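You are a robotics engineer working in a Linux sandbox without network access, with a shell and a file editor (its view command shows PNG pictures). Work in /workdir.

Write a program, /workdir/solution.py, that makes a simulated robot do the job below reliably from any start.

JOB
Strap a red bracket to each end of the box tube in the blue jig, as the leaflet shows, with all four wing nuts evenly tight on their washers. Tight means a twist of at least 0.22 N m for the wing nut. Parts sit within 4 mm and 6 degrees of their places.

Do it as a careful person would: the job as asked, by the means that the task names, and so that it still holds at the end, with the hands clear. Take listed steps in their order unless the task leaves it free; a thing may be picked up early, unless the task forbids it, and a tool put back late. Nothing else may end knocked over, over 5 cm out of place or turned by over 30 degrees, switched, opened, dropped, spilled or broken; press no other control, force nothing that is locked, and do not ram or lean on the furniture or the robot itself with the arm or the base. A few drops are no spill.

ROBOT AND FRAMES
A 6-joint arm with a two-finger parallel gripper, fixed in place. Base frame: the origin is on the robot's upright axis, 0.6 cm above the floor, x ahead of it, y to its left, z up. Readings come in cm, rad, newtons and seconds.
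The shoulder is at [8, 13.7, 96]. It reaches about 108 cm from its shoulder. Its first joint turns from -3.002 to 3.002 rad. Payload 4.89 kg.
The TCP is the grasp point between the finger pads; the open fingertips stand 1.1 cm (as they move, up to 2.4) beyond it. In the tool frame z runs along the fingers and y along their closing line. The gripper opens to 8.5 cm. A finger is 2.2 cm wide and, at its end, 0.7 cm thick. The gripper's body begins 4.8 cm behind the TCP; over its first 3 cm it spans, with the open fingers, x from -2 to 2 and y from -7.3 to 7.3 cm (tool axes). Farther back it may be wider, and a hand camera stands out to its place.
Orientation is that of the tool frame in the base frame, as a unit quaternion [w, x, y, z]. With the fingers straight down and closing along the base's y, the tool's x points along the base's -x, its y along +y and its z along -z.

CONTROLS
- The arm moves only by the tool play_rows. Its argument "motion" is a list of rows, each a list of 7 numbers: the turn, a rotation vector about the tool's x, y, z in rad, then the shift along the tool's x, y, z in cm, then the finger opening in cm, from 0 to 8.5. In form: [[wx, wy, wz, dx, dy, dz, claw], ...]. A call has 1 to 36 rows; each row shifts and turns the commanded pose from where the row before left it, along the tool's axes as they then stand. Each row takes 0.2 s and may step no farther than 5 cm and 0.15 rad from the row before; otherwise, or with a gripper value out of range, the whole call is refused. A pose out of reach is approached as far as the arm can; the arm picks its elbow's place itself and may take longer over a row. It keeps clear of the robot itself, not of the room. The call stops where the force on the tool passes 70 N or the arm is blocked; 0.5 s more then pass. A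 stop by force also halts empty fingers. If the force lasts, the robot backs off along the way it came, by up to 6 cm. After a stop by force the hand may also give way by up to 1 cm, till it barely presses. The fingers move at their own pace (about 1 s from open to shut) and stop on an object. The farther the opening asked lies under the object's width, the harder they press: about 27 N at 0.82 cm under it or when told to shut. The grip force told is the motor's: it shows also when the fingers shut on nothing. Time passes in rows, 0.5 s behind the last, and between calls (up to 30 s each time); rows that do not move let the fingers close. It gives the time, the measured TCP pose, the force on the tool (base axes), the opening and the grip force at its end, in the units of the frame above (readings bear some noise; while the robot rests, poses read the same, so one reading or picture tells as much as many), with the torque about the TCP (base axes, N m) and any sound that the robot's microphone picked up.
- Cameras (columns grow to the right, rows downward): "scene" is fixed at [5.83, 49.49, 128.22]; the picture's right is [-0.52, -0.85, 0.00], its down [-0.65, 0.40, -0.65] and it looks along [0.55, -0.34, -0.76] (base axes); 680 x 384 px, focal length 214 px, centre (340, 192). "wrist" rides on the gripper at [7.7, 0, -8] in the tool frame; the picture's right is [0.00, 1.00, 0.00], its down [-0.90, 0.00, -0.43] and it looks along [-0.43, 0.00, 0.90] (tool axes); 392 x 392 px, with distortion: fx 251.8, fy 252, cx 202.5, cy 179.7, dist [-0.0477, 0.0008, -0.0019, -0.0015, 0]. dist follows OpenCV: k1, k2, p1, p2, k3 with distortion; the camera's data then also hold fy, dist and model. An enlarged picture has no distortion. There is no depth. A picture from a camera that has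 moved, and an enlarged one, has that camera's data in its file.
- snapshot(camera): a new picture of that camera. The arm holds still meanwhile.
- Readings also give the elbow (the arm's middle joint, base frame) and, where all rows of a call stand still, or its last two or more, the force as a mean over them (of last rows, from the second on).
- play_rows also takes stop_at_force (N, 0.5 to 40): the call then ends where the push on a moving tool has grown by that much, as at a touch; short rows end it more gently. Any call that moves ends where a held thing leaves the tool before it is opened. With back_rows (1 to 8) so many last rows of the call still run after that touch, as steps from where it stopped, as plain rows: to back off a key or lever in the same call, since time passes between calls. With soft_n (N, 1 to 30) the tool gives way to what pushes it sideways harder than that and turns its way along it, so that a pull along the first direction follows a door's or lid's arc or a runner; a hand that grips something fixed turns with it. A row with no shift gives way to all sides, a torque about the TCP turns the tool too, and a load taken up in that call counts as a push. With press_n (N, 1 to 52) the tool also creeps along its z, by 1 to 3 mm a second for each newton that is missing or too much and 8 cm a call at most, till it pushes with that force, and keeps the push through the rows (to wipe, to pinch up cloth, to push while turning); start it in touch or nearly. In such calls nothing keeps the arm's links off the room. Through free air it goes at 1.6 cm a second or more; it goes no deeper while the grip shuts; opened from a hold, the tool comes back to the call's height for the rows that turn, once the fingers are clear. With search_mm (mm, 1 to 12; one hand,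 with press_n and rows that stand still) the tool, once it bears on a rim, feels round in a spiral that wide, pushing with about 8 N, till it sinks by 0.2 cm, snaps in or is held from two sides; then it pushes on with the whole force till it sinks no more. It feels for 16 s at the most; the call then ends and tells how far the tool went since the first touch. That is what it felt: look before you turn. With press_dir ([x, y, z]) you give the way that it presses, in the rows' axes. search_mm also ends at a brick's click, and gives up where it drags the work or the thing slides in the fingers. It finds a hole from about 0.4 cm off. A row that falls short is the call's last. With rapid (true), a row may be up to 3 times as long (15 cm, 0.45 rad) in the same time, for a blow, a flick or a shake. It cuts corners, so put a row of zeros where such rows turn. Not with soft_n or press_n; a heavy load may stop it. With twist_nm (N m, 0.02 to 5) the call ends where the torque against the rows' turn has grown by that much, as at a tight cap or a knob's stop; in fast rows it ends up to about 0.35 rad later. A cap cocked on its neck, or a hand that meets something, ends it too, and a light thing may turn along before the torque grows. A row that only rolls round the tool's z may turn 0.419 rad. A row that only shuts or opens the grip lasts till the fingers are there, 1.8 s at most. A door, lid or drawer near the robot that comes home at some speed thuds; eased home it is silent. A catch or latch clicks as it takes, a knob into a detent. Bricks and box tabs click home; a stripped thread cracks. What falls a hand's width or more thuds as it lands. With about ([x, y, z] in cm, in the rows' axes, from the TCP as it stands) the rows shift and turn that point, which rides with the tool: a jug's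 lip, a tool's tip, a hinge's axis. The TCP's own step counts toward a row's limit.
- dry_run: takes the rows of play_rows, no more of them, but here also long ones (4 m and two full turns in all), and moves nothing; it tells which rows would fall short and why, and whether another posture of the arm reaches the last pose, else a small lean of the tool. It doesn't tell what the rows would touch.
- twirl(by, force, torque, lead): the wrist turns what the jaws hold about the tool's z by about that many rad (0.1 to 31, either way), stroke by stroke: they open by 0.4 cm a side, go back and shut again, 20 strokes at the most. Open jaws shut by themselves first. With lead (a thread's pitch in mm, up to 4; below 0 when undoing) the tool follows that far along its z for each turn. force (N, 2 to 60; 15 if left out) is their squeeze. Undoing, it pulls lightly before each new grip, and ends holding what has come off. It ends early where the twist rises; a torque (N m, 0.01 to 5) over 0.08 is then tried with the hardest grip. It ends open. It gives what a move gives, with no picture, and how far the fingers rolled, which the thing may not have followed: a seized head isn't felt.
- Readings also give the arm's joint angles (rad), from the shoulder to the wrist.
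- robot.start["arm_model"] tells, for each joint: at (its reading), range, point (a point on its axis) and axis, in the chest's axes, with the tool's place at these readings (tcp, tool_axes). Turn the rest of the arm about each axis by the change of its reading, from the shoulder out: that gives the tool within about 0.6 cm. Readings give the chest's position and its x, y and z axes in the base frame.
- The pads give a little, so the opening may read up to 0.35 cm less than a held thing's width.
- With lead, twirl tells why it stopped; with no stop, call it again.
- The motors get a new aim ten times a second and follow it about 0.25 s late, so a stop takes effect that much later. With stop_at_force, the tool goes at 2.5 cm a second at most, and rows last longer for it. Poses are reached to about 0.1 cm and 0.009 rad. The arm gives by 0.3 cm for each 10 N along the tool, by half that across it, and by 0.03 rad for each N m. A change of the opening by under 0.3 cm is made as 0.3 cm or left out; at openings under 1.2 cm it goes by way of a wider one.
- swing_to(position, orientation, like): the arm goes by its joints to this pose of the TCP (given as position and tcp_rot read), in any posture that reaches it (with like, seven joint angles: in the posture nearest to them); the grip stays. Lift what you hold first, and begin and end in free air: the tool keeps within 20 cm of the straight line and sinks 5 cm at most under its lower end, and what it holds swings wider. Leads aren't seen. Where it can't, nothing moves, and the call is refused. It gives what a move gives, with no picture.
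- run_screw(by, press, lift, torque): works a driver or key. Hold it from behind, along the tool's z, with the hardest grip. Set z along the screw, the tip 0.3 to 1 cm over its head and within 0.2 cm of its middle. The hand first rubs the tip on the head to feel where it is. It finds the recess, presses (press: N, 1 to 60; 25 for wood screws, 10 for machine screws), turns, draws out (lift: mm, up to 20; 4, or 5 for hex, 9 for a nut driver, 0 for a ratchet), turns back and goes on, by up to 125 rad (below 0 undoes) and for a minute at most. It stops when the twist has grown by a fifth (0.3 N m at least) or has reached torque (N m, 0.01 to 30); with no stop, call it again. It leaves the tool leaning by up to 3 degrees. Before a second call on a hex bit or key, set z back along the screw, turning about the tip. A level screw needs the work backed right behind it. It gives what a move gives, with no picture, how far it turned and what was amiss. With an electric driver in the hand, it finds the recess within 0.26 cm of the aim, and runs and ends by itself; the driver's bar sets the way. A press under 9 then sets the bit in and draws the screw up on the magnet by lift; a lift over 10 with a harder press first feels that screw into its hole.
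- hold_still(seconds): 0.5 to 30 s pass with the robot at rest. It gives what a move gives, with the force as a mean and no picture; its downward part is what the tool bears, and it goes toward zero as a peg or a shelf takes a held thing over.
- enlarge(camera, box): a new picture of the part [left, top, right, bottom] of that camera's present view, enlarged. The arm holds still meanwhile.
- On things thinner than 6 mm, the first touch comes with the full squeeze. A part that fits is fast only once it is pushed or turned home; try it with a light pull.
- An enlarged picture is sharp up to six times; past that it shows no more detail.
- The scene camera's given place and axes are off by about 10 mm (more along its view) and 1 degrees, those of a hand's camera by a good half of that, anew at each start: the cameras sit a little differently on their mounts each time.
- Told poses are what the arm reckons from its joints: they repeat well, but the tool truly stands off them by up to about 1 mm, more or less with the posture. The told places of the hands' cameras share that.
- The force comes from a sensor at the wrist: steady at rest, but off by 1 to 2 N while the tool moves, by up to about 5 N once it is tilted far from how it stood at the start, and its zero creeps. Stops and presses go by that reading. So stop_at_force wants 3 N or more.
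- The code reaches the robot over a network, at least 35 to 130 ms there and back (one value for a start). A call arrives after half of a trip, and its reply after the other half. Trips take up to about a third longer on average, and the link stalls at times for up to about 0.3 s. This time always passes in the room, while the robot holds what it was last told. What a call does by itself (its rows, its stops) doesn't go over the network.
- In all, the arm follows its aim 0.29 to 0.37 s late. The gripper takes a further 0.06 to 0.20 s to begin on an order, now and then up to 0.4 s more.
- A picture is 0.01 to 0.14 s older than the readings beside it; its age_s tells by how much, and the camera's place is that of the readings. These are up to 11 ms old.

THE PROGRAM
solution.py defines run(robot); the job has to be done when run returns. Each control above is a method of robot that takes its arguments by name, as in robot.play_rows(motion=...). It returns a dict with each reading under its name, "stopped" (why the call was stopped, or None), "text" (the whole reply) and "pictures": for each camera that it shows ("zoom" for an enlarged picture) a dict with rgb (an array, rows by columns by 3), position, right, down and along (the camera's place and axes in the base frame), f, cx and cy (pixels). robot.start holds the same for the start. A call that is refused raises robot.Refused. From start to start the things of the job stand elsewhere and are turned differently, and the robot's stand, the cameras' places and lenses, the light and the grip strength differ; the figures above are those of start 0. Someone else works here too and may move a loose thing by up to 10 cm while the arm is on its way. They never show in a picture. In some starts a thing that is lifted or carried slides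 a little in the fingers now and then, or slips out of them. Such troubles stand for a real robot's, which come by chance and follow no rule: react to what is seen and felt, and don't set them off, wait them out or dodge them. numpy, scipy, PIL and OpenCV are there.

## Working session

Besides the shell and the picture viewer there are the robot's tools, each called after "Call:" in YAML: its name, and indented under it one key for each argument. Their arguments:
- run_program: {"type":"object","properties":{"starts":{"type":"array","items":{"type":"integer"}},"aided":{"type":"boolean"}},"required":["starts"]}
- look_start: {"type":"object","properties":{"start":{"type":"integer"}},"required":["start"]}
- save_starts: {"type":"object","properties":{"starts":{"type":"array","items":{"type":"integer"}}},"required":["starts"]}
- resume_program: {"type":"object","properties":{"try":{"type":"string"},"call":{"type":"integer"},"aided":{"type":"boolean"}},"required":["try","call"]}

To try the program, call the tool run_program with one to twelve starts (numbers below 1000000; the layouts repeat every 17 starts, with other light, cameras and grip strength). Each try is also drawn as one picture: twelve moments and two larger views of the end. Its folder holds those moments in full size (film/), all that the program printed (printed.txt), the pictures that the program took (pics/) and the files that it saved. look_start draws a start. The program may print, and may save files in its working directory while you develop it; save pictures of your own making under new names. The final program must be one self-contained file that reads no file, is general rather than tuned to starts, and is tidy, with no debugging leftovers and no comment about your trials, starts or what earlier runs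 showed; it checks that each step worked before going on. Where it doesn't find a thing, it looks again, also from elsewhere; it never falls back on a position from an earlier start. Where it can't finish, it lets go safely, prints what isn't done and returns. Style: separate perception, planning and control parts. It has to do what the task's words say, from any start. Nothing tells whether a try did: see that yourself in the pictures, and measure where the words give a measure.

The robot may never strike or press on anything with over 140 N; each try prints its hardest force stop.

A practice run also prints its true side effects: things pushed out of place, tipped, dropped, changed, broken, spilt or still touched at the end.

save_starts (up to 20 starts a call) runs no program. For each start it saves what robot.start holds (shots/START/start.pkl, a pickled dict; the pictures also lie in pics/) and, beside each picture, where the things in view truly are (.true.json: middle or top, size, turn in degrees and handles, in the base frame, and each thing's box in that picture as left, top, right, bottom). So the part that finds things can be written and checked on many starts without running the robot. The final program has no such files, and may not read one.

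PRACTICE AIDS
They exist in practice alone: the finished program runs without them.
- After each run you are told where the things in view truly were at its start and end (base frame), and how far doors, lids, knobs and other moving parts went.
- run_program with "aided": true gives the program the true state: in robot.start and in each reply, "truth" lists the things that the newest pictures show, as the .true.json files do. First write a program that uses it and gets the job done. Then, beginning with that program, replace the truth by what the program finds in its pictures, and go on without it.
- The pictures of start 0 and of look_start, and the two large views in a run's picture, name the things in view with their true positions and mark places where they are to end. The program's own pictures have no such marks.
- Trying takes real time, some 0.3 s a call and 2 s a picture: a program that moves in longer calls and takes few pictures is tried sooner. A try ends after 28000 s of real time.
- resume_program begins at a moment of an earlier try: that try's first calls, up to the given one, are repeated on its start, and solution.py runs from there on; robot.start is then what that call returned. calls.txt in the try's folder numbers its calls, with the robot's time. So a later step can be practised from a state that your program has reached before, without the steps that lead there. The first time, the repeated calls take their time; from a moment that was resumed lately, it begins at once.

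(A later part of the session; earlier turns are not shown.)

```bash
cd /workdir && cat src/a_geom.py src/b_shape.py src/c_parts.py
```

```text
import itertools
import math
from dataclasses import dataclass

import cv2
import numpy as np
from scipy import ndimage, optimize
from scipy.spatial import ConvexHull
from scipy.spatial.transform import Rotation

# ======================================================================
# Geometry (cm, rad; a pose is a 4 x 4 matrix)
# ======================================================================

EX, EY, EZ = np.eye(3)
rad = math.radians


def unit(v):
    v = np.asarray(v, float)
    return v / (np.linalg.norm(v, axis=-1, keepdims=True) + 1e-12)


def norm(v):
    return float(np.linalg.norm(v))


def wrap(a, period=2 * math.pi):
    return (a + period / 2) % period - period / 2


def rot(vec):
    return cv2.Rodrigues(np.asarray(vec, float))[0]


def rotvec(R):
    return Rotation.from_matrix(R).as_rotvec()


def pose(R=None, p=(0, 0, 0)):
    T = np.eye(4)
    if R is not None:
        T[:3, :3] = R
    T[:3, 3] = p
    return T


def inv(T):
    return pose(T[:3, :3].T, -T[:3, :3].T @ T[:3, 3])


def apply(T, pts):
    return np.asarray(pts, float) @ T[:3, :3].T + T[:3, 3]


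def shifted(T, d):
    """T moved by d, given in the axes of its parent frame."""
    return pose(T[:3, :3], T[:3, 3] + np.asarray(d, float))


def turned(T, vec, centre=None):
    """T turned by a rotation vector of its parent frame about a point (its own origin if none)."""
    centre = T[:3, 3] if centre is None else np.asarray(centre, float)
    R = rot(vec)
    return pose(R @ T[:3, :3], centre + R @ (T[:3, 3] - centre))


def frame_zx(z, x):
    """The rotation with this z axis and its x axis nearest to x."""
    z = unit(z)
    y = unit(np.cross(z, x))
    return np.column_stack([np.cross(y, z), y, z])


def heading(a):
    return np.array([math.cos(a), math.sin(a), 0.0])


def azimuth(v):
    return math.atan2(v[1], v[0])


def angle_between(a, b):
    return math.acos(float(np.clip(unit(a) @ unit(b), -1, 1)))


def gap(A, B):
    """Distance and angle between two poses."""
    return norm(A[:3, 3] - B[:3, 3]), norm(rotvec(A[:3, :3].T @ B[:3, :3]))


def blend(A, B, s):
    R = A[:3, :3] @ rot(s * rotvec(A[:3, :3].T @ B[:3, :3]))
    return pose(R, (1 - s) * A[:3, 3] + s * B[:3, 3])


def block(xs, ys, zs):
    """Corners of a box with these ranges."""
    return np.array(list(itertools.product(xs, ys, zs)), float)


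def lathe(profile, at=(0, 0), sides=32, phase=0.0):
    """Corners of an upright round or many-sided body with a profile of (radius, z)."""
    a = phase + np.arange(sides) * 2 * math.pi / sides
    return np.array([[at[0] + r * math.cos(t), at[1] + r * math.sin(t), z] for r, z in profile for t in a])


def mirrored(corners, axes):
    """A piece and its mirror images across the named axes."""
    signs = [(1, -1) if name in axes else (1,) for name in "xyz"]
    return [corners * s for s in itertools.product(*signs)]


class Boxes:
    """A set of oriented boxes: middles, axes (as columns) and half sizes."""

    def __init__(self, middle, axes, half):
        self.middle, self.axes, self.half = middle, axes, half

    @staticmethod
    def around(pieces):
        low = np.array([p.min(0) for p in pieces]).reshape(-1, 3)
        high = np.array([p.max(0) for p in pieces]).reshape(-1, 3)
        return Boxes((low + high) / 2, np.tile(np.eye(3), (len(low), 1, 1)), (high - low) / 2)

    @staticmethod
    def join(sets):
        sets = [Boxes.around([]), *sets]
        return Boxes(*(np.concatenate([getattr(s, k) for s in sets]) for k in ("middle", "axes", "half")))

    def __getitem__(self, index):
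        return Boxes(self.middle[index], self.axes[index], self.half[index])

    def at(self, T):
        return Boxes(apply(T, self.middle), T[:3, :3] @ self.axes, self.half)

    def grown(self, by):
        return Boxes(self.middle, self.axes, self.half + by)

    def extent(self):
        return np.einsum("nij,nj->ni", np.abs(self.axes), self.half)

    def tops(self):
        return (self.middle + self.extent())[:, 2]

    def lowest(self):
        return float((self.middle - self.extent())[:, 2].min())

    def distance(self, points):
        """From each point to the nearest box."""
        local = np.einsum("pni,nij->pnj", np.reshape(points, (-1, 1, 3)) - self.middle, self.axes)
        return np.linalg.norm(np.maximum(np.abs(local) - self.half, 0), axis=2).min(1, initial=1e3)

    def gaps(self, other, most=2.0):
        """Each box's least gap to another set by separating axes: negative for an overlap, capped at most."""
        apart = np.abs(self.middle[:, None] - other.middle) - self.extent()[:, None] - other.extent()
        i, j = np.nonzero((apart < most).all(2))
        A, B = self.axes[i], other.axes[j]
        a, b = A.transpose(0, 2, 1), B.transpose(0, 2, 1)
        across = np.cross(a[:, :, None], b[:, None]).reshape(-1, 9, 3) + 1e-7 * a[:, :1]
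        lines = unit(np.concatenate([a, b, across], 1) * 1e3)
        gaps = (np.abs(lines @ (other.middle[j] - self.middle[i])[:, :, None])
                - np.abs(lines @ A) @ self.half[i][:, :, None] - np.abs(lines @ B) @ other.half[j][:, :, None])
        least = np.full(len(self.middle), float(most))
        np.minimum.at(least, i, gaps[..., 0].max(1))
        return least

    def clearance(self, other, most=2.0):
        return float(self.gaps(other, most).min())

    def entry(self, eye, points):
        """Where each ray from eye to a point first enters a box, as a share of its length (inf if never)."""
        start = np.einsum("ni,nij->nj", eye - self.middle, self.axes)
        way = ((points - eye) @ self.axes).transpose(1, 0, 2) + 1e-9
        a, b = (-self.half - start) / way, (self.half - start) / way
        near, far = np.minimum(a, b).max(2), np.maximum(a, b).min(2)
        return np.where((near < far) & (near > 0), near, np.inf).min(1, initial=np.inf)


class Shape:
    """A rigid thing made of convex pieces, with points along its edges for matching to pictures.

    rings are the rims of holes: (middle, normal, radius). step is the spacing of the edge points.
    """

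    def __init__(self, pieces, step, rings=(), boxes=None):
        self.pieces, self.corners, self.step = pieces, np.concatenate(pieces), step
        self.boxes = Boxes.around(pieces) if boxes is None else boxes
        self.middle = (self.corners.min(0) + self.corners.max(0)) / 2
        self.radius = float(np.linalg.norm(self.corners - self.middle, axis=1).max())
        faces, rows = [], []
        for piece in pieces:
            hull = ConvexHull(piece)
            faces.append(np.unique(hull.equations.round(6), axis=0))
            rows += self._edge_points(hull, step)
        for middle, normal, radius in rings:
            R = frame_zx(normal, (1, 0.1, 0.01))
            for a in np.linspace(0, 2 * math.pi, max(10, int(2 * math.pi * radius / step)), endpoint=False):
                rows.append((middle + radius * R @ heading(a), R @ heading(a + math.pi / 2), normal, normal, (1, 1, 0)))
        self.faces = np.concatenate(faces)
        self.first_face = np.cumsum([0] + [len(f) for f in faces[:-1]])
        rows = np.array(rows, float)
        p, n1, n2 = rows[:, 0], rows[:, 2], rows[:, 3]
        seam = (self._inside(p + 0.02 * (n2 - n1)) | self._inside(p + 0.02 * (n1 - n2)))
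        seam &= ~self._inside(p + 0.02 * (n1 + n2)) & (np.abs((n1 * n2).sum(1)) < 0.01)
        rows = rows[~seam & ~self._inside(p)]
        self.points, self.tangents, self.side1, self.side2 = (rows[:, k] for k in range(4))
        self.sharp, self.weight = rows[:, 4, 0] > 0, rows[:, 4, 1]

    @staticmethod
    def _edge_points(hull, step):
        rows = []
        for i, j in ((i, j) for i, near in enumerate(hull.neighbors) for j in near if j > i):
            n1, n2 = hull.equations[i, :3], hull.equations[j, :3]
            if n1 @ n2 < 0.9999:
                a, b = hull.points[np.intersect1d(hull.simplices[i], hull.simplices[j])]
                n = max(1, round(norm(b - a) / step))
                kind = (n1 @ n2 < 0.8, min(1.0, norm(b - a) / step), 0)
                rows += [(a + (k + 0.5) / n * (b - a), unit(b - a), n1, n2, kind) for k in range(n)]
        return rows

    def _inside(self, points):
        depth = points @ self.faces[:, :3].T + self.faces[:, 3]
        return (np.maximum.reduceat(depth, self.first_face, axis=1) < -0.005).any(1)

    def hides(self, eye, points):
        """Which points the thing hides from the eye; both are in its own frame."""
        depth = points @ self.faces[:, :3].T + self.faces[:, 3] + 0.01
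        rate = (eye - points) @ self.faces[:, :3].T + 1e-12
        t = -depth / rate
        enter = np.maximum.reduceat(np.where(rate < 0, t, 0), self.first_face, axis=1)
        leave = np.minimum.reduceat(np.where(rate > 0, t, 1), self.first_face, axis=1)
        return (np.maximum(enter, 0) < np.minimum(leave, 1)).any(1)

    def edges_seen(self, eye):
        """The edge points that show from an eye in the thing's frame, and their weights (outlines count most)."""
        look = eye - self.points
        front1, front2 = (look * self.side1).sum(1) > 0, (look * self.side2).sum(1) > 0
        index = np.nonzero((front1 != front2) | (self.sharp & front1))[0]
        index = index[~self.hides(eye, self.points[index])]
        crease = (front1 & front2)[index] & ((self.side1[index] * self.side2[index]).sum(1) < 0.99)
        return index, self.weight[index] * np.where(crease, 0.5, 1.0)

    def is_outline(self, eye, index):
        look = eye - self.points[index]
        return (look * self.side1[index]).sum(1) * (look * self.side2[index]).sum(1) < 0

    def resting(self, R, xy, floor):
        """The pose with this rotation whose middle is over xy and whose lowest corner is on the floor."""
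        middle = R @ self.middle
        return pose(R, (xy[0] - middle[0], xy[1] - middle[1], floor - (self.corners @ R[2]).min()))


# ======================================================================
# The things of the job
# ======================================================================

PLATE = 0.8             # thickness of the jig's plate; the jig's frame lies on its top, y away from the robot
POCKET_X = 9.3          # the straps' places along the jig
BOLT_X = 4.1            # the bolts' places along a strap, and the holes' along a bracket
BAR = 0.25              # thickness of a strap's bar
BOLT_TOP = 7.35
THREAD_TOP = 7.25       # where a nut rests on the bolt's chamfer
TUBE_HEIGHT = 6.0
SHEET = 0.3             # thickness of a bracket
BRACKET_TOP = BAR + TUBE_HEIGHT + SHEET
WASHER_HEIGHT = 0.2
WASHER_FLATS = 2.205    # a washer's rim has eight flats, which can be felt but not seen; its width across them
HUB = 1.69              # width of a wing nut's hub
LEAD = 0.125 / (2 * math.pi)    # how far a nut goes along its bolt for each radian
SLAB = 1.2              # thickness of the boards that hold the washers and the brackets
PEGS = [(x, y) for x in (-3, 3) for y in (2.5, 7.5)]
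PEG_SHOULDER = 2.2
BATTENS = (-3.55, 3.95)
BATTEN_TOP = 5.4


def jig_shape():
    def stop(face, back, span, height, order):
        profile = ((face, 0), (back, 0), (back, height), ((face + back) / 2, height), (face, height - 0.4))
        return np.array([[a, b, z] for b in span for a, z in profile])[:, order]

    across, along = [0, 1, 2], [1, 0, 2]
    return Shape([block((-13.48, 13.48), (-6.79, 6.79), (-PLATE, 0)),
                  *mirrored(stop(POCKET_X + 0.77, POCKET_X + 1.37, (3.2, 5.2), 1.135, across), "xy"),
                  *mirrored(stop(POCKET_X - 0.77, POCKET_X - 1.37, (3.2, 5.2), 1.135, across), "xy"),
                  *mirrored(stop(4.87, 5.47, (POCKET_X - 0.77, POCKET_X + 0.77), 1.135, along), "xy"),
                  *mirrored(stop(2.06, 2.66, (3.8, 6.2), 2.435, along), "xy"),
                  *mirrored(stop(11.06, 11.66, (-1.5, 1.5), 1.635, across), "x"),
                  *mirrored(lathe([(0.63, 0), (0.63, 0.45), (0.55, 0.54)], (4.5, 5.2), 6, math.pi / 2), "xy")], 0.5)


def strap_shape():
    """Its frame is under the middle of the bar, with z along the bolts."""
    bolt = lathe([(0.385, 0.75), (0.385, BOLT_TOP - 0.07), (0.31, BOLT_TOP)], (BOLT_X, 0), 20)
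    head = lathe([(0.7, BAR), (0.7, 0.75)], (BOLT_X, 0), 6)
    return Shape([block((-4.7, 4.7), (-0.6, 0.6), (0, BAR)), *mirrored(head, "x"), *mirrored(bolt, "x")], 0.22)


def tube_shape():
    corner = [(11, 1.7 + 0.3 * math.cos(a), TUBE_HEIGHT / 2 - 0.3 + 0.3 * math.sin(a)) for a in np.radians([0, 30, 60, 90])]
    return Shape([np.concatenate(mirrored(np.array(corner), "xyz"))], 0.4)


def bracket_shape():
    """Its frame is on top, midway between the bolt holes; the hanging flange is at +y."""
    holes = [(middle, normal, 0.475) for s in (1, -1) for middle, normal in (
        ((s * BOLT_X, 0, 0), EZ), ((s * BOLT_X, 0, -SHEET), -EZ),
        ((s * 6.13, 2.15, -2.15), EY), ((s * 6.13, 2.15 - SHEET, -2.15), -EY))]
    return Shape([block((-7.8, 7.8), (-1.65, 2.15), (-SHEET, 0)),
                  block((-7.8, 7.8), (2.15 - SHEET, 2.15), (-3.8, -SHEET))], 0.22, holes)


def washer_shape():
    half = WASHER_HEIGHT / 2
    return Shape([lathe([(r, s * z) for r, z in ((1.2, half - 0.04), (1.16, half)) for s in (1, -1)], sides=40)], 0.15,
                 [((0, 0, s * (half - 0.02)), s * EZ, 0.435) for s in (1, -1)])


def nut_shape():
    """Its frame is under the hub, with the wings along x."""
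    outline = [(0.75, 0.2), (1.3, 0.39), (1.9, 1.21), (1.85, 1.8), (1.62, 2.03), (1.14, 1.97), (0.72, 0.97)]
    wing = np.array([[x, y, z] for x, z in outline for y in (-0.16, 0.16)])
    return Shape([lathe([(HUB / 2, 0), (HUB / 2, 0.98)]), *mirrored(wing, "x")], 0.13,
                 [((0, 0, 0), -EZ, 0.5), ((0, 0, 0.98), EZ, 0.5)])


def peg_board_shape():
    slab = block((-6, 6), (-10.5, 10.5), (0, SLAB))
    pegs = [lathe([(r, SLAB), (r, top)], at) for at in PEGS for r, top in ((0.7, PEG_SHOULDER), (0.3, 2.6))]
    return Shape([slab], 0.4, boxes=Boxes.around([slab, *pegs]))


def batten_board_shape():
    slab = block((-6.5, 6.5), (-8.5, 8.5), (0, SLAB))
    battens = [block((x - 1.2, x + 1.2), (-7, 7), (SLAB, BATTEN_TOP)) for x in BATTENS]
    return Shape([slab], 0.4, boxes=Boxes.around([slab, *battens]))


def leaflet_shape():
    """A leaning sheet on a stand; its frame is on the bench, under the middle of its lower edge."""
    lean, sheet = pose(rot(EX * rad(-15)), 0.55 * EZ), block((-21, 21), (0, 0.2), (0, 30))
    return Shape([apply(lean, sheet)], 0.6, boxes=Boxes.join([
        Boxes.around([sheet]).grown(0.5).at(lean), Boxes.around([block((-21.5, 21.5), (3, 12.5), (0, 12))])]))


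JIG = jig_shape()
ASSEMBLY = Boxes.around(mirrored(block((POCKET_X - 1.65, POCKET_X + 2.15), (-7.8, 7.8), (0, BRACKET_TOP)), "x"))

# What is fixed together with the jig, in its frame: the bench, its two walls, the rack of bars and the next workplace.
BENCH = np.array([[-58.0, -20.0], [34.0, 34.0]])
FIXTURES = Boxes.around([
    block((-58, 150), (-20, 34), (-6, -PLATE)),
    block((-70, -57.5), (-90, 34), (-PLATE, 150)), block((-58, 150), (33.5, 45), (-PLATE, 150)),
    block((34, 43), (-12.6, 17.9), (-PLATE, 0.7)),
    block((37, 40), (-11.5, 5), (0, 3.8)), block((37.5, 39.5), (-11, 4.5), (0, 19.4)),
    block((36, 41), (6, 17.5), (0, 3.8)), block((36.4, 40.6), (6.5, 17), (0, 17.7)),
    block((45, 150), (-12, 34), (0, 7)), block((54, 150), (18, 34), (0, 30))])


@dataclass
class Pinch:
    """A place for the fingers on a part."""
    middle: tuple
    line: np.ndarray                # the closing line
    width: float
    places: list                    # where on the pads the middle may be
    cost: float = 0.0
    firm: bool = True               # whether it is exact enough for fitting the part
    second: np.ndarray = None       # from the middle to another contact that the pads must cover
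    approach: np.ndarray = None     # the only way that the fingers may point
    sag: float = 0.0                # how far the part may swing down in a weak grip


class Kind:
    """A sort of thing: its shape, the turns that leave it looking the same, and how it lies and is pinched.

    cell is the grain (cm) of a search for it, and sure the score of a fit that can be trusted.
    rests are (rotation, cost of using it as a halt on the way, or None).
    perch is the height above the bench at which it is kept on its board, if any.
    tint is its colour against the bench's, as mean and spread of brightness, redness and yellowness.
    lookalikes are the changes of its pose that are easily overlooked.
    """

    def __init__(self, name, shape, cell, sure, twins=(), rests=((np.eye(3), 0),), pinches=(),
                 perch=None, tint=None, lookalikes=()):
        self.name, self.shape, self.cell, self.sure = name, shape, cell, sure
        self.rests, self.pinches, self.perch, self.tint, self.lookalikes = rests, pinches, perch, tint, lookalikes
        self.twins = [pose(rot(turn)) for turn in ((0, 0, 0), *twins)]
        self.round, self.small = len(twins) > 8, shape.radius < 3

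    def lying(self, rests=None):
        """Its rests, or the given ones, at all headings that look different, as finely as a search needs them."""
        rests = [R for R, _ in self.rests] if rests is None else rests
        count, rotations = int(math.pi * self.shape.radius / self.cell), []
        for k, R in enumerate(rests):
            alike = [sum(R[2] @ twin[:3, :3] @ other[2] > 0.999 for twin in self.twins) for other in rests[:k + 1]]
            if not any(alike[:-1]):
                turns = np.linspace(0, 2 * math.pi / alike[-1], max(1, count // alike[-1]), endpoint=False)
                rotations += [rot(EZ * turn) @ R for turn in turns]
        return rotations

    def tumbled(self):
        """Rotations with any side up, for a thing that leans on something."""
        ups = [heading(2.4 * k) * math.sqrt(1 - z * z) + z * EZ for k, z in enumerate(np.linspace(-0.99, 0.99, 110))]
        turns = np.array(self.twins)[:, :3, :3]
        return self.lying([frame_zx(up, EX).T for up in ups if np.argmax(turns @ up @ (0.3, 0.5, 0.8)) == 0])

    def level(self, R):
        """The rest that is nearest to a rotation, at the same heading."""
        rests = [rest for rest, _ in self.rests] + [np.eye(3)]
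        up = max((R @ (rest[2] @ twin[:3, :3]) for rest in rests for twin in self.twins), key=lambda v: v[2])
        return rot(unit(np.cross(up, EZ)) * angle_between(up, EZ)) @ R

    def tipped_up(self, T, shares):
        """Poses on the way from T to upright on the same spot, so low that what sags is still borne by the floor."""
        up, floor = T[:3, 2], apply(T, self.shape.corners)[:, 2].min()
        poses = [turned(T, unit(np.cross(up, EZ)) * angle_between(up, EZ) * share) for share in shares]
        return [shifted(P, EZ * (floor + 0.12 - apply(P, self.shape.corners)[:, 2].min())) for P in poses]

    def toppled(self, R):
        """A rotation like R in which to let go of such a thing; what is round is not left standing on its rim."""
        return rot(math.copysign(0.5 * self.round, R[2, 2]) * np.cross(R[:, 2], EZ)) @ R

    def miss(self, A, B):
        """Distance and angle between two poses of such a thing."""
        shift = norm(apply(A, self.shape.middle) - apply(B, self.shape.middle))
        if self.round:
            return shift, abs(wrap(angle_between(A[:3, 2], B[:3, 2]), math.pi))
        return shift, min(gap(A @ twin, B)[1] for twin in self.twins)


def pad_places(*places):
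    """Places on a pad as (sideways, depth behind the fingertip), with their mirror images."""
    return sorted({(side * x, depth) for x, depth in places for side in (1, -1)})


def skew_pinches(skew, width, stagger, cost):
    """Pinches across the tips of a nut's wings but askew, for when one tip is on the floor."""
    return [Pinch(1.35 * EZ - apart / 2, heading(turn), width, ON_WING, cost, False, apart)
            for turn in (skew, -skew) for apart in np.outer((stagger, -stagger), heading(turn + math.pi / 2))]


def low_pinches(middle, line, width, down, height, leans, cost):
    """Pinches just above the floor. They use the corners of the pads, since level fingertips run over so low a rim."""
    return [Pinch(middle, line, width, pad_places((0.9, (height + 0.035 - 0.2 * math.sin(lean)) / math.cos(lean))), cost,
                  approach=rot(side * lean * line) @ down) for lean in leans for side in (1, -1)]


def bracket_lookalikes():
    """The changes of a bracket's pose that leave its outline, or one of its two flanges, where it was."""
    flanges = [pose(None, (0, 0.25, -SHEET / 2)), pose(rot(EX * math.pi / 2), (0, 2.15 - SHEET / 2, -1.9))]
    changes = [a @ pose(rot(math.pi * axis)) @ inv(b) for a in flanges for b in flanges for axis in (0 * EX, EX, EY, EZ)]
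    changes += [turned(np.eye(4), math.pi * axis, (0, 0.25, -1.9)) for axis in (EX, unit(EY - EZ))]
    return [T for k, T in enumerate(changes) if k and all(max(gap(T, other)) > 0.1 for other in changes[:k])]


HALF_TURN = EZ * math.pi
WOOD = ((0.0, 0.28, 0.17), (1.5, 0.13, 0.17))
ON_BOLT = pad_places((0, 0.4), (0, 1.0), (0.6, 0.3), (0.75, 0.3))
ON_WING = pad_places((0, 0.25), (0, 0.5), (0, 1.0), (0.6, 0.14), (0.85, 0.14), (0.7, 0.3), (0.6, 0.6))
DIAMETERS = [heading(k * math.pi / 12) for k in range(12)]

STRAP = Kind("strap", strap_shape(), 0.3, 0.38, [HALF_TURN],
             [(rot(EX * rad(92)), 0), (rot(EX * rad(-92)), 0), (np.eye(3), 1.5)],
             [Pinch((s * BOLT_X, 0, z), EX, 0.78, ON_BOLT, 0.1 * abs(z - 4)) for s in (1, -1) for z in (2.8, 4.4, 6.0)]
             + [Pinch((s * BOLT_X, 0, 6.0), EY, 0.78, [(0, 1.0)], 0.3) for s in (1, -1)]
             + [Pinch((s * BOLT_X, 0, z), EX, 0.78, ON_BOLT, 0.2 * z, False, sag=7.0) for s in (1, -1) for z in (2.6, 5.0)]
             + [Pinch((0, 0, BAR / 2), EZ, BAR, pad_places((0, 0.45), (0.6, 0.3)), firm=False)],
             tint=((-0.55, 0.1, -0.04), (0.35, 0.1, 0.15)))
TUBE = Kind("tube", tube_shape(), 0.5, 0.52, np.eye(3) * math.pi,
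            [(rot(EX * k * math.pi / 2), 0) for k in range(4)],
            [Pinch((0, 0, z), EY, 4.0, [(0, 1.5)], 0.1 * (z == 0)) for z in (-1.2, 0, 1.2)]
            + [Pinch((0, y, 0), EZ, 6.0, [(0, 1.2)], 0.3, False) for y in (-0.6, 0.6)],
            tint=((-0.8, 0.11, -0.13), (0.4, 0.1, 0.12)))
BRACKET = Kind("bracket", bracket_shape(), 0.4, 0.55, [],
               [(rot(EX * math.pi), 0), (rot(EX * -math.pi / 2), 0), (rot(EX * math.pi / 4), 2.0)]
               + [(rot(EY * side * math.pi / 2), 0.5) for side in (1, -1)],
               [Pinch((0, 0.25, -0.15), EY, 3.8, pad_places((0, 0.55), (0, 0.35), (0.6, 0.3)))]
               + [Pinch((x, 0.25, -0.15), EY, 3.8, [(0, 1.4)], 0.7 * abs(x)) for x in (3.5, 0, -3.5)]
               + [Pinch((x, y, z), line, width, pad_places((0, 0.9), (0.6, 0.4)), 0.4 * abs(x), False, sag=1.6 * abs(x))
                  for y, z, line, width in ((2, -3, EY, SHEET), (-0.85, -0.15, EZ, SHEET), (2, -1.9, EZ, 3.8))
                  for x in (0, 3.5, -3.5, 7, -7)]
               + low_pinches((0, 0.25, -1.9), unit(EY - EZ), 5.37, -unit(EY + EZ), 0.21, (0.14, 0.45, 0.75), 1.5),
               perch=BATTEN_TOP + SHEET - 3.8, tint=((-0.3, 0.7, 0.05), (1.0, 0.2, 0.4)),
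               lookalikes=bracket_lookalikes())
WASHER = Kind("washer", washer_shape(), 0.15, 0.6,
              [rotvec(rot(EZ * k * math.pi / 6) @ rot(EX * flip)) for k in range(12) for flip in (0, math.pi)][1:],
              [(np.eye(3), 0), (rot(EX * math.pi / 2), None)],
              [Pinch((0, 0, 0), line, 2.4, pad_places((0, 0.3), (0, 0.45), (0.8, 0.25))) for line in DIAMETERS[::2]]
              + [pinch for line in DIAMETERS for down in (EZ, -EZ)
                 for pinch in low_pinches((0, 0, 0), line, 2.4, down, WASHER_HEIGHT / 2, (0.14, 0.35, 0.55), 0.0)],
              perch=PEG_SHOULDER)
NUT = Kind("wing nut", nut_shape(), 0.2, 0.5, [HALF_TURN],
           [(np.eye(3), 0), (rot(EX * rad(123)), 0), (rot(EX * rad(-123)), 0), (rot(EX * math.pi), None)]
           + [(rot(EY * roll) @ rot(EX * side * math.pi / 2), 0.3 if roll else None)
              for roll in (0.36, 0, -0.36) for side in (1, -1)],
           [Pinch((0, 0, 0.55), EY, HUB, [(0, 0.25)], approach=-EZ),
            Pinch((0, 0, 0.5), EY, HUB, pad_places((0, 0.3), (0.5, 0.3)), 0.3, False),
            Pinch((0, 0, 1.35), EX, 3.8, ON_WING, firm=False),
            Pinch((0, 0, 1.0), EZ, 2.0, pad_places((0, 0.7), (0, 0.4)), 1.0, False)]
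           + skew_pinches(0.26, 3.76, 0.76, 0.2) + skew_pinches(0.36, 3.7, 1.23, 2.4),
           lookalikes=[pose(rot(EZ * k * math.pi / 6)) for k in range(1, 6)])
PEG_BOARD = Kind("peg board", peg_board_shape(), 0.5, 0.5, [HALF_TURN], tint=WOOD)
BATTEN_BOARD = Kind("batten board", batten_board_shape(), 0.5, 0.5, [HALF_TURN], tint=WOOD)
LEAFLET = Kind("leaflet", leaflet_shape(), 0.8, 0.45)

PARTS, BOARDS = (STRAP, TUBE, BRACKET, WASHER, NUT), (BATTEN_BOARD, PEG_BOARD)
STOCK = {BRACKET: 2, TUBE: 1, PEG_BOARD: 1, BATTEN_BOARD: 1, STRAP: 2, WASHER: 4, NUT: 4}


class Thing:
    def __init__(self, kind, T):
        self.kind, self.shape, self.pose = kind, kind.shape, T
        self.exact = False      # whether it has been looked at closely, and left alone since
        self.fitted = False     # whether it has its place in the assembly
        self.misses = []        # the tool poses of grasps that came to nothing
        self.halts = []         # the poses in which it has been put down on its way
        self.twist = 0.0        # for a nut: the torque with which it last resisted,
        self.proofs = 0         # and how many times in a row that was as it should be

    @property
    def middle(self):
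        return apply(self.pose, self.shape.middle)

    @property
    def boxes(self):
        return self.shape.boxes.at(self.pose)


class World:
    """What is known of the workplace."""

    # Until the bench has been surveyed, parts may lie anywhere on it and the leaflet anywhere along its back.
    UNSURVEYED = Boxes.around([block((-58, 34), (-20, 34), (-PLATE, 6)), block((-40, 34), (17, 34), (0, 14)),
                               block((-40, 34), (21, 34), (0, 31))])

    def __init__(self, jig):
        self.jig, self.things, self.surveyed = jig, [], False
        self.fallen = None      # a thing that has left the fingers and has not been looked for yet

    @property
    def bench(self):
        return self.jig[2, 3] - PLATE

    def all(self, kind):
        return [thing for thing in self.things if thing.kind is kind]

    def loose(self, kind):
        return [thing for thing in self.all(kind) if not thing.fitted]

    def near(self, boxes, reach, kinds=PARTS):
        return [thing for thing in self.things if thing.kind in kinds and boxes.clearance(thing.boxes, reach) < reach]

    def disturb(self, boxes, reach, kinds=PARTS):
        """Notes that the things near these boxes may have been moved."""
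        for thing in self.near(boxes, reach, kinds):
            thing.exact = False

    def note_fall(self, thing, T):
        """Notes that a thing has fallen from this pose: it lies somewhere below, and may have struck others."""
        middle = apply(T, thing.shape.middle)
        self.fallen, thing.pose = thing, thing.shape.resting(T[:3, :3], middle, self.floor(middle, thing))
        self.disturb(thing.boxes, *((6.0, PARTS) if thing.kind.small else (10.0, PARTS + BOARDS)))

    def doubtful(self):
        """The room that may hold things whose places are not known."""
        if not self.surveyed:
            return self.UNSURVEYED.at(self.jig)
        if self.fallen is None or self.fallen.kind.small:
            return Boxes.around([])
        return Boxes.around([block((-18, 18), (-18, 18), (0, 11.5)) + (*self.fallen.middle[:2], self.bench)])

    def obstacles(self, *but):
        """All solid things as boxes; the bench comes first."""
        return Boxes.join([FIXTURES.at(self.jig), JIG.boxes.at(self.jig)]
                          + [thing.boxes for thing in self.things if thing not in but])

    def drawn(self, *but):
        """The shapes whose edges are expected in pictures, with their poses."""
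        return [(JIG, self.jig)] + [(thing.shape, thing.pose) for thing in self.things if thing not in but]

    def on_bench(self, points, border=0.0):
        local = apply(inv(self.jig), points)[..., :2]
        return ((local > BENCH[0] + border) & (local < BENCH[1] - border)).all(-1)

    def supports(self, point, *but):
        """Which of the obstacles are level, broad enough to bear a thing, and under a point."""
        boxes = self.obstacles(*but)
        upright = np.abs(boxes.axes[:, 2]) > 0.995
        local = np.einsum("ni,nij->nj", point - boxes.middle, boxes.axes)
        return upright.any(1) & (upright | ((boxes.half > 1.8) & (np.abs(local) < boxes.half))).all(1) & (boxes.tops() < point[2])

    def floor(self, point, *but):
        """The height of the bench, plate, board or part under a point."""
        return float(self.obstacles(*but).tops()[self.supports(point, *but)].max(initial=self.bench))

    def has_room(self, kind, T, *but):
        """Whether such a thing could be there without going through another."""
        solid, inner = self.obstacles(*but).grown(-0.3), [piece.mean(0) for piece in kind.shape.pieces if not kind.small]
        twin = any(norm(thing.middle - apply(T, kind.shape.middle)) < 1 for thing in self.all(kind) if thing not in but)
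        sunk = solid.distance(apply(T, [*inner, *kind.shape.points[::5]])) == 0
        return not twin and sunk.mean() < 0.15 and not sunk[:len(inner)].any()
```

```bash
cd /workdir && cat src/g1_route.py src/g2_grasp.py src/g3_seats.py
```

```text
def eased(steps):
    """Shares of the way, row by row, for a move that is so many full steps long."""
    count = math.ceil(steps + 1.0) if steps > 0.3 else 1
    k = np.arange(count)
    speed = np.minimum(1, (np.minimum(k, k[::-1]) + 1) / 2)
    return np.cumsum(speed) / speed.sum()


class Space:
    """The free room for the arm, with its fingers at some opening and perhaps a load (boxes in the tool frame)."""

    def __init__(self, kinematics, obstacles, opening, load=None):
        self.kin, self.obstacles = kinematics, obstacles
        self.front = Boxes.join([hand_boxes(opening)] + ([] if load is None else [load]))

    def clearance(self, T, most=2.0):
        """The least gap to the obstacles with the tool at T, or -inf if T is out of reach."""
        q = self.kin.inverse(T)
        if q is None:
            return -math.inf
        return Boxes.join([self.front.at(T), self.kin.boxes(q)]).clearance(self.obstacles, most)

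    def way_out(self, T, first, last):
        """A direction in which the tool can leave T, as near to the first as may be; failing that, the least cramped."""
        enough = min(0.2, self.clearance(T) - 0.03)
        ways = [unit((1 - share) * first + share * last) for share in (0.0, 0.3, 0.6, 1.0)]
        return max(ways, key=lambda way: min(enough, *(self.clearance(shifted(T, 0.5 * k * way)) for k in range(1, 11))))

    def leg(self, A, B, step):
        """Poses from A to B: straight for the TCP, while the wrist turns the way its joints allow."""
        qa, qb = self.kin.inverse(A, strict=False), self.kin.inverse(B, strict=False)
        if qa is None or qb is None:
            return None

        def along(s):
            return pose(self.kin.forward(qa + s * (qb - qa))[:3, :3], (1 - s) * A[:3, 3] + s * B[:3, 3])

        marks = [along(s)[:3, :3] for s in np.linspace(0, 1, 7)]
        turn = 6 * max(norm(rotvec(a.T @ b) * (1, 1, 0.5)) for a, b in itertools.pairwise(marks))
        return [along(s) for s in eased(max(gap(A, B)[0] / step, turn / (0.032 * step)))]

    def route(self, A, B, step, cruise, berth):
        """Poses along a clear way from A to B, or None.

        Away from its ends it keeps above the height cruise, and gives all things that berth.
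        """
        ends = [(T, max(-1.0, self.clearance(T)) - 0.1, self.front.at(T).lowest()) for T in (A, B)]

        def clear(T):
            needed = min(berth, *(room + 0.15 * gap(T, end)[0] for end, room, _ in ends))
            level = min(cruise, *(low - 2 + 0.5 * norm((T - end)[:2, 3]) for end, _, low in ends))
            return (self.front.at(T).lowest() > level and self.clearance(T) >= needed) or np.dot(gap(T, A), (1, 10)) < 0.5

        def raised(T, level, inward):
            return shifted(T, EZ * max(0.0, level - T[2, 3]) - inward * unit((T[:3, 3] - self.kin.base) * (1, 1, 0)))

        def hanging(T):
            q = self.kin.inverse(T, strict=False)
            return T if q is None else pose(self.kin.forward([*q[:3], q[1] + q[2], math.pi / 2, q[5]])[:3, :3], T[:3, 3])

        top = max(A[2, 3], B[2, 3])
        arches = [[raised(A, top + up, a), raised(B, top + up, b)] for up in (0, 4, 9, 16, 26)
                  for a, b in ((0, 0), (3, 3), (0, 12), (12, 0), (12, 12), (25, 25))]
        for way in [[], *arches, *([a, hanging(a), hanging(b), b] for a, b in arches)]:
            poses = []
            for a, b in itertools.pairwise([A, *way, B]):
                leg = self.leg(a, b, step) if max(gap(a, b)) > 1e-3 else []
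                if leg is None or not all(map(clear, leg[::-1])):
                    break
                poses += leg
            else:
                if all(clear(blend(a, b, 0.5)) for a, b in itertools.pairwise([A, *poses])):
                    return poses or [B]
        return None

    def viewpoints(self, mount, target, distances, elevations, azimuths, start):
        """Clear tool poses that aim the camera at the target, those nearest to start first."""
        q0, found = self.kin.inverse(start, strict=False), []
        for rank, (distance, elevation) in enumerate(itertools.product(distances, elevations)):
            for turn in azimuths:
                way = heading(turn) * math.cos(elevation) - EZ * math.sin(elevation)
                T = pose(frame_zx(way, np.cross(EZ, heading(turn))), target - distance * way) @ inv(mount)
                if self.clearance(T) > 1.5:
                    found.append((0.5 * rank + np.abs(self.kin.inverse(T) - q0) @ (1, 1, 1, 1, 1, 0.5), T))
        return [T for _, T in sorted(found, key=lambda entry: entry[0])]


class Grasps:
    """All the ways to hold a kind of part: tool poses in the part's frame, and the room that the hand takes."""

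    PLAY = 0.5      # the least by which the fingers open wider than the part

    def __init__(self, kind):
        rows = []
        for pinch in kind.pinches:
            line, width = pinch.line, pinch.width
            room, shut = hand_boxes(width + self.PLAY, width), hand_boxes(width + 0.3)
            first = np.cross(line, np.cross(line, EZ if abs(line[2]) < 0.9 else EY))
            ways = [rot(line * k * math.pi / 18) @ first for k in range(36)] if pinch.approach is None else [pinch.approach]
            for z, side, (x, depth) in itertools.product(ways, (1, -1), pinch.places):
                R = frame_zx(z, np.cross(side * line, z))
                G = pose(R, pinch.middle - R @ (x, 0, fingertip(width) - depth))
                covered = pinch.second is None or (pinch.second @ z < 0 and abs(x + pinch.second @ R[:, 0]) < 0.9)
                if kind.round or (covered and shut.at(G).clearance(kind.shape.boxes, 0.5) > -0.1 * (pinch.second is not None)):
                    rows.append((room.at(G), G, width, pinch.cost + 0.1 / depth + 0.1 / (1.1 - abs(x)), pinch.firm, pinch.sag))
        hands, *columns = zip(*rows)
        self.poses, self.width, self.cost, self.firm, self.sag = map(np.array, columns)
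        self.hands, self.count = Boxes.join(hands), len(hands[0].middle)

    def boxes(self, index):
        return self.hands[(np.reshape(index, (-1, 1)) * self.count + np.arange(self.count)).ravel()]


@dataclass
class Hop:
    """One pick and place."""
    grasp: np.ndarray       # the tool's pose in the part's frame
    width: float            # the part's width there
    target: np.ndarray      # where the part goes
    sag: float              # how far it may swing down on the way
    last: bool = False      # whether the target is a goal rather than a halt
    tips: bool = False      # whether the part is tipped upright before it is lifted


class Planner:
    """Finds the grasps, and the halts for changing them, that bring a part to a goal."""

    HOP_COST = 2.0
    # A halt needs wider margins than the place where a part is, since it never comes to lie quite as planned.
    AT_START, AT_GOAL, AT_HALT = (-0.06, 0.01, 0.04), (0.01, 0.01, 0.04), (0.01, 0.25, 0.1)

    def __init__(self, kinematics, world):
        self.kin, self.world = kinematics, world
        self._grasps = {}

    def grasps(self, kind):
        if kind not in self._grasps:
            self._grasps[kind] = Grasps(kind)
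        return self._grasps[kind]

    def free_spots(self, thing, count, keep_clear=()):
        """Roomy places for a thing, some way apart, towards the bench's front; for what may roll, not at its edge."""
        world, radius = self.world, max(3.5, thing.shape.radius)
        enough, from_edge = (1.2, 14) if thing.kind.small else (3.0, 0)
        local = np.array(list(itertools.product(np.arange(-46, 28, 1.5), BENCH[0, 1] + radius + np.arange(1.6, 24, 1.1))))
        spots = apply(world.jig, np.column_stack([local, np.full(len(local), -PLATE)]))
        others = Boxes.join([world.obstacles(thing)[1:], Boxes.around([square(spot, 7) for spot in keep_clear])])
        room = others.distance(spots + 0.4 * EZ) - radius
        detour = np.linalg.norm(spots - thing.middle, axis=1) + np.abs(local[:, 0])
        merit = np.minimum(room, enough) - 0.02 * detour - 0.12 * np.abs(local[:, 1] - BENCH[0, 1] - from_edge)
        chosen = []
        for k in np.argsort(-merit):
            if room[k] > -0.25 * radius and len(chosen) < count and all(norm(spots[k] - s) > 9 for s in chosen):
                chosen.append(spots[k])
        return chosen

    def lay_outs(self, thing, rests, spots, headings=12):
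        """(cost, pose) for the thing lying free at these spots."""
        others, first = self.world.obstacles(thing)[1:], azimuth(self.world.jig[:3, 0])
        poses = [(cost, thing.shape.resting(rot(EZ * (first + 2 * math.pi * k / headings)) @ R, spot, spot[2]))
                 for spot in spots for R, cost in rests if cost is not None for k in range(headings)]
        return [(cost, T) for cost, T in poses if thing.shape.boxes.at(T).clearance(others) > 0.7]

    def _rough_costs(self, grasps, T):
        """The least that each grasp can cost with the part at T, going by the tool's tilt and its reach."""
        tools = T @ grasps.poses
        z, tcp = tools[:, :3, 2], tools[:, :3, 3]
        tilt = np.arccos(np.clip(-z[:, 2], -1, 1))
        tip = tcp[:, 2] + 2.1 * z[:, 2] - 1.1 * np.abs(tools[:, 2, 0]) - (grasps.width / 2 + 1) * np.abs(tools[:, 2, 1])
        wrist = np.linalg.norm(tcp - self.kin.hand * z - self.kin.base, axis=1)
        possible = (tilt < rad(78)) & (tip > self.world.bench) & (wrist < self.kin.upper + self.kin.fore + self.kin.link)
        return np.where(possible, 0.15 * tilt + 0.5 * tilt ** 2 + 0.3 * tilt ** 4, np.inf)

    def _true_costs(self, thing, T, rough, margins):
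        """The rough costs, with what nearness to obstacles and to the joints' limits adds to them.

        margins are the least gaps to the floor and to other things, and the least angle left to the joints.
        """
        grasps, obstacles = self.grasps(thing.kind), self.world.obstacles(thing)
        costs, index, joints = np.full(len(rough), np.inf), [], []
        for k in np.nonzero(np.isfinite(rough))[0]:
            tool = T @ grasps.poses[k]
            q = self.kin.inverse(tool)
            if q is not None and self.kin.inverse(shifted(tool, 8 * EZ)) is not None:
                index.append(k)
                joints.append(q)
        if not index:
            return costs
        hands, joints = grasps.boxes(index).at(T), np.array(joints)
        floors = self.world.supports(apply(T, thing.shape.middle), thing)
        below = hands.gaps(obstacles[floors], 0.1).reshape(len(index), -1).min(1)
        beside = hands.gaps(obstacles[~floors], 0.6).reshape(len(index), -1).min(1)
        spare = np.minimum(joints - self.kin.limits[:, 0], self.kin.limits[:, 1] - joints).min(1)
        for k, q, low, near, left in zip(index, joints, below, beside, spare):
            if np.greater((low, near, left), margins).all() and self.kin.boxes(q).clearance(obstacles, 0.6) > 0.3:
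                costs[k] = rough[k] + 3 * (0.6 - near) ** 2 + 2 * max(0.0, 0.3 - left) + 5 * max(0.0, -low)
        return costs

    def next_hop(self, thing, goals, spots, firm=True):
        """The first hop of the cheapest way to one of the goals, given as (cost, pose), with halts at these spots.

        None if there is no way.
        """
        grasps = self.grasps(thing.kind)
        stations = [(np.inf, thing.pose), *goals, *self.lay_outs(thing, thing.kind.rests, spots)]
        fees = np.array([fee + sum(np.abs(T - halt).max() < 0.6 for halt in thing.halts) for fee, T in stations])
        is_goal = np.isin(np.arange(len(stations)), 1 + np.arange(len(goals)))
        costs = np.array([self._rough_costs(grasps, T) for _, T in stations], np.float32)
        if firm:
            costs[np.ix_(is_goal, ~grasps.firm)] = np.inf
        costs[0] += self._miss_costs(thing, thing.pose @ grasps.poses)
        checked = set()
        while True:
            way = self._cheapest_way(costs, grasps.cost + self.HOP_COST, fees, is_goal)
            if way is None:
                return None
            fresh = [s for s in (0, way[-1][1], *(s for _, s in way)) if s not in checked]
            if not fresh:
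                g, s = way[0]
                DEV("plan", thing.kind.name, len(checked), "checked;", [(round(math.degrees(math.acos(-(stations[a][1] @ grasps.poses[k])[2, 2] * .99999))), round(math.degrees(math.acos(-(stations[b][1] @ grasps.poses[k])[2, 2] * .99999))), float(grasps.width[k]), round(float(costs[a, k] + costs[b, k] + grasps.cost[k] + fees[b]), 1)) for a, (k, b) in zip([0] + [x for _, x in way], way)])  # DEV
                return Hop(grasps.poses[g], float(grasps.width[g]), stations[s][1], float(grasps.sag[g]),
                           bool(is_goal[s] and firm), bool(grasps.firm[g] and self._needs_tipping(thing, thing.pose)))
            s, T = fresh[0], stations[fresh[0]][1]
            margins = self.AT_START if s == 0 else self.AT_GOAL if is_goal[s] else self.AT_HALT
            costs[s] = self._true_costs(thing, T, costs[s], margins)
            for P in thing.kind.tipped_up(T, (1, 0.66, 0.33)) if self._needs_tipping(thing, T) else []:
                tipping = np.where(grasps.firm & np.isfinite(self._rough_costs(grasps, P)), costs[s], np.inf)
                costs[s, grasps.firm] = self._true_costs(thing, P, tipping, margins)[grasps.firm]
            checked.add(s)

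    @staticmethod
    def _needs_tipping(thing, T):
        """A strap that is lifted by a level bolt swings round it, so it is stood up on the bench first."""
        return thing.kind is STRAP and T[2, 2] < 0.9

    def hop_to_stand(self, nut, keep_clear=()):
        """The next hop towards having a nut upright in the open; it may be let go askew, as it rights itself."""
        for count in (2, 5):
            spots = self.free_spots(nut, count, keep_clear)
            goals = [(2 * up + 4 * tilt ** 2, nut.shape.resting(T[:3, :3] @ rot(EX * tilt), T[:3, 3], T[2, 3] + up))
                     for _, T in self.lay_outs(nut, NUT.rests[:1], spots) if self._leaves_hub_free(nut, T)
                     for tilt in (0, 0.25, -0.25, 0.45, -0.45) for up in (0, 0.4)]
            hop = self.next_hop(nut, goals, spots, firm=False)
            if hop:
                return hop
        return None

    def _leaves_hub_free(self, nut, T):
        """Whether a nut that stands at T can be taken by its hub, even when the brackets are in their places."""
        grasps = self.grasps(NUT)
        space = Space(self.kin, Boxes.join([self.world.obstacles(nut)[1:], ASSEMBLY.at(self.world.jig)]), HUB + 1)
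        return any(space.clearance(T @ grasp) > 0.4 for grasp in grasps.poses[grasps.firm])

    def rough_hop(self, thing):
        """A hop that takes a thing by whatever the fingers can get at, and carries it to a free spot as it hangs."""
        obstacles, points = self.world.obstacles(thing), apply(thing.pose, thing.shape.points)
        outward, options = azimuth(thing.middle - self.kin.base), []
        leans = [(0, 0)] + [(tilt, side) for tilt in (0.25, 0.4, 0.55, 0.7, 0.9) for side in np.linspace(-1.6, 1.6, 9)]
        for centre, (tilt, side), roll in itertools.product([thing.middle, *thing.boxes.middle], leans, range(24)):
            R = frame_zx(heading(outward + side) * math.sin(tilt) - EZ * math.cos(tilt), heading(roll * math.pi / 12))
            local = (points - centre) @ R
            for depth in (0.7, 0.35, 0.0, -0.35):
                between = local[(np.abs(local[:, 0]) < 1.1) & (local[:, 2] < depth)]
                if len(between) > 8:
                    left, right = between[between[:, 1].argmin()], between[between[:, 1].argmax()]
                    width, bite = right[1] - left[1], depth - between[:, 2].min()
                    if width < 7.5:
                        tool = pose(R, centre + R @ (0, (left + right)[1] / 2, depth - fingertip(width)))
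                        cost = tilt + angle_between(right - left, EY) + 0.5 / bite + self._miss_costs(thing, tool[None])[0]
                        options.append((cost + 0.1 * (width + norm(centre - thing.middle)), width, tool))
        targets = self.lay_outs(thing, [(thing.kind.toppled(thing.pose[:3, :3]), 0)], self.free_spots(thing, 4))
        for _, width, tool in sorted(options, key=lambda option: option[0]):
            space, grasp = Space(self.kin, obstacles, width + Grasps.PLAY), inv(thing.pose) @ tool
            way_in = all(space.clearance(shifted(tool, -back * tool[:3, 2])) > 0.05 for back in (0, 1.5, 5))
            if way_in and space.front.at(tool).distance(points).min() > 0:
                for _, T in targets:
                    if space.clearance(shifted(T @ grasp, 2 * EZ)) > 1:
                        DEV("rough hop", thing.kind.name, width, tool[:3, 2])  # DEV
                        return Hop(grasp, width, T, min(7.0, thing.shape.radius - 1))
        return None

    @staticmethod
    def _miss_costs(thing, tools):
        """What these tool poses cost extra for being like ones that have failed, or for meeting a washer's flats alike."""
        costs, lines = np.zeros(len(tools)), np.arctan2(tools[:, 1, 1], tools[:, 0, 1])
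        for miss in thing.misses:
            costs += 1.5 * ((tools[:, :3, :3] * miss[:3, :3]).sum((1, 2)) > 2.8)
            costs += 2.0 * (thing.kind is WASHER) * (np.abs(wrap(lines - azimuth(miss[:3, 1]), math.pi / 4)) < rad(7.5))
        return costs

    @staticmethod
    def _cheapest_way(costs, grasp_fees, fees, is_goal):
        """(grasp, station) pairs that lead from station 0 to a goal in three hops at most."""
        ahead, layers, best, hops = np.where(is_goal, fees, np.inf), [], np.inf, 0
        while len(layers) < 3 and best > (len(layers) + 1) * grasp_fees.min():
            arriving = costs + ahead[:, None].astype(np.float32)
            leaving = costs + (arriving.min(0) + grasp_fees).astype(np.float32)
            layers.append((leaving, arriving))
            if leaving[0].min() < best:
                best, hops = leaving[0].min(), len(layers)
            ahead = np.where(is_goal, np.inf, leaving.min(1) + fees)
        way, station = [], 0
        for leaving, arriving in layers[:hops][::-1]:
            grasp = int(leaving[station].argmin())
            station = int(arriving[:, grasp].argmin())
            way.append((grasp, station))
        return way or None


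@dataclass
class Seat:
    """A part's place in the assembly."""
    name: str
    stage: int              # its step in the leaflet
    kind: Kind
    place: np.ndarray       # in the jig's frame
    entry: float            # the height from which the part is lowered
    push: float             # the force with which it is lowered
    play: float = 0.15      # by how much the aim is changed when it does not go in
    drop: float = 0.0       # how far above its place it is let go, so that the fingers touch nothing
    part: Thing = None
    tries: int = 0          # the picks, good and bad, spent on it

    def takes(self, thing, world):
        """Whether a thing sits here."""
        if self.kind is NUT:
            offset = apply(inv(world.jig @ self.place), thing.pose[:3, 3])
            return norm(offset[:2]) < 0.6 and -1.0 < offset[2] < 0.25 and thing.pose[2, 2] > 0.99
        shift, turn = self.kind.miss(thing.pose, world.jig @ self.place)
        return shift < 0.39 and turn < rad(5.5)

    def holds_down(self, other):
        """Whether this seat has a part that keeps another seat's part in its place."""
        apart = norm((self.place - other.place)[:2, 3])
        return self.part is not None and self.stage > other.stage and apart < max(s.kind.shape.radius for s in (self, other))

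    def aim(self, world):
        """The pose to bring a part to; what goes over the bolts is aimed at them as they stand."""
        T = world.jig @ self.place
        if self.kind in (STRAP, TUBE):
            return T
        tips = apply(self.strap(world).pose, [(s * BOLT_X, 0, BOLT_TOP) for s in (1, -1)])
        if self.kind is BRACKET:
            line = tips[0] - tips[1]
            return pose(frame_zx(EZ, line * (line @ T[:3, 0])), (*(tips.mean(0) + 0.03 * T[:3, 1])[:2], T[2, 3]))
        return pose(T[:3, :3], (*min(tips, key=lambda tip: norm(tip - T[:3, 3]))[:2], T[2, 3]))

    def strap(self, world):
        return min(world.all(STRAP), key=lambda strap: norm(strap.middle - apply(world.jig, self.place[:3, 3])))

    def goals(self, world):
        turns = [pose(rot(EZ * k * math.pi / 6)) for k in range(12)] if self.kind is NUT else self.kind.twins
        return [(0.0, shifted(self.aim(world) @ turn, self.drop * EZ)) for turn in turns]


def leaflet_seats():
    """All seats in the leaflet's order. That of a nut is the tip of its bolt."""
    ends = (("left", -1), ("right", 1))
    bolts = [(f"{end} {side}", s * POCKET_X, y) for end, s in ends for side, y in (("rear", BOLT_X), ("front", -BOLT_X))]

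    def across(s, x, z):
        return pose(rot(EZ * -s * math.pi / 2), (s * x, 0, z))

    return ([Seat(f"{end} strap", 1, STRAP, across(s, POCKET_X + 0.04, 0), 2.5, 8, 0.25) for end, s in ends]
            + [Seat("tube", 2, TUBE, pose(None, (0, 0, BAR + TUBE_HEIGHT / 2)), 3.6, 12, 0.25)]
            + [Seat(f"{end} bracket", 3, BRACKET, across(s, POCKET_X, BRACKET_TOP), 3.7, 4, drop=0.5) for end, s in ends]
            + [Seat(f"{bolt} washer", 4, WASHER, pose(None, (x, y, BRACKET_TOP + WASHER_HEIGHT / 2)), 2.1, 4, drop=0.35)
               for bolt, x, y in bolts]
            + [Seat(f"{bolt} wing nut", 5, NUT, pose(None, (x, y, THREAD_TOP)), 1.6, 4) for bolt, x, y in bolts])
```

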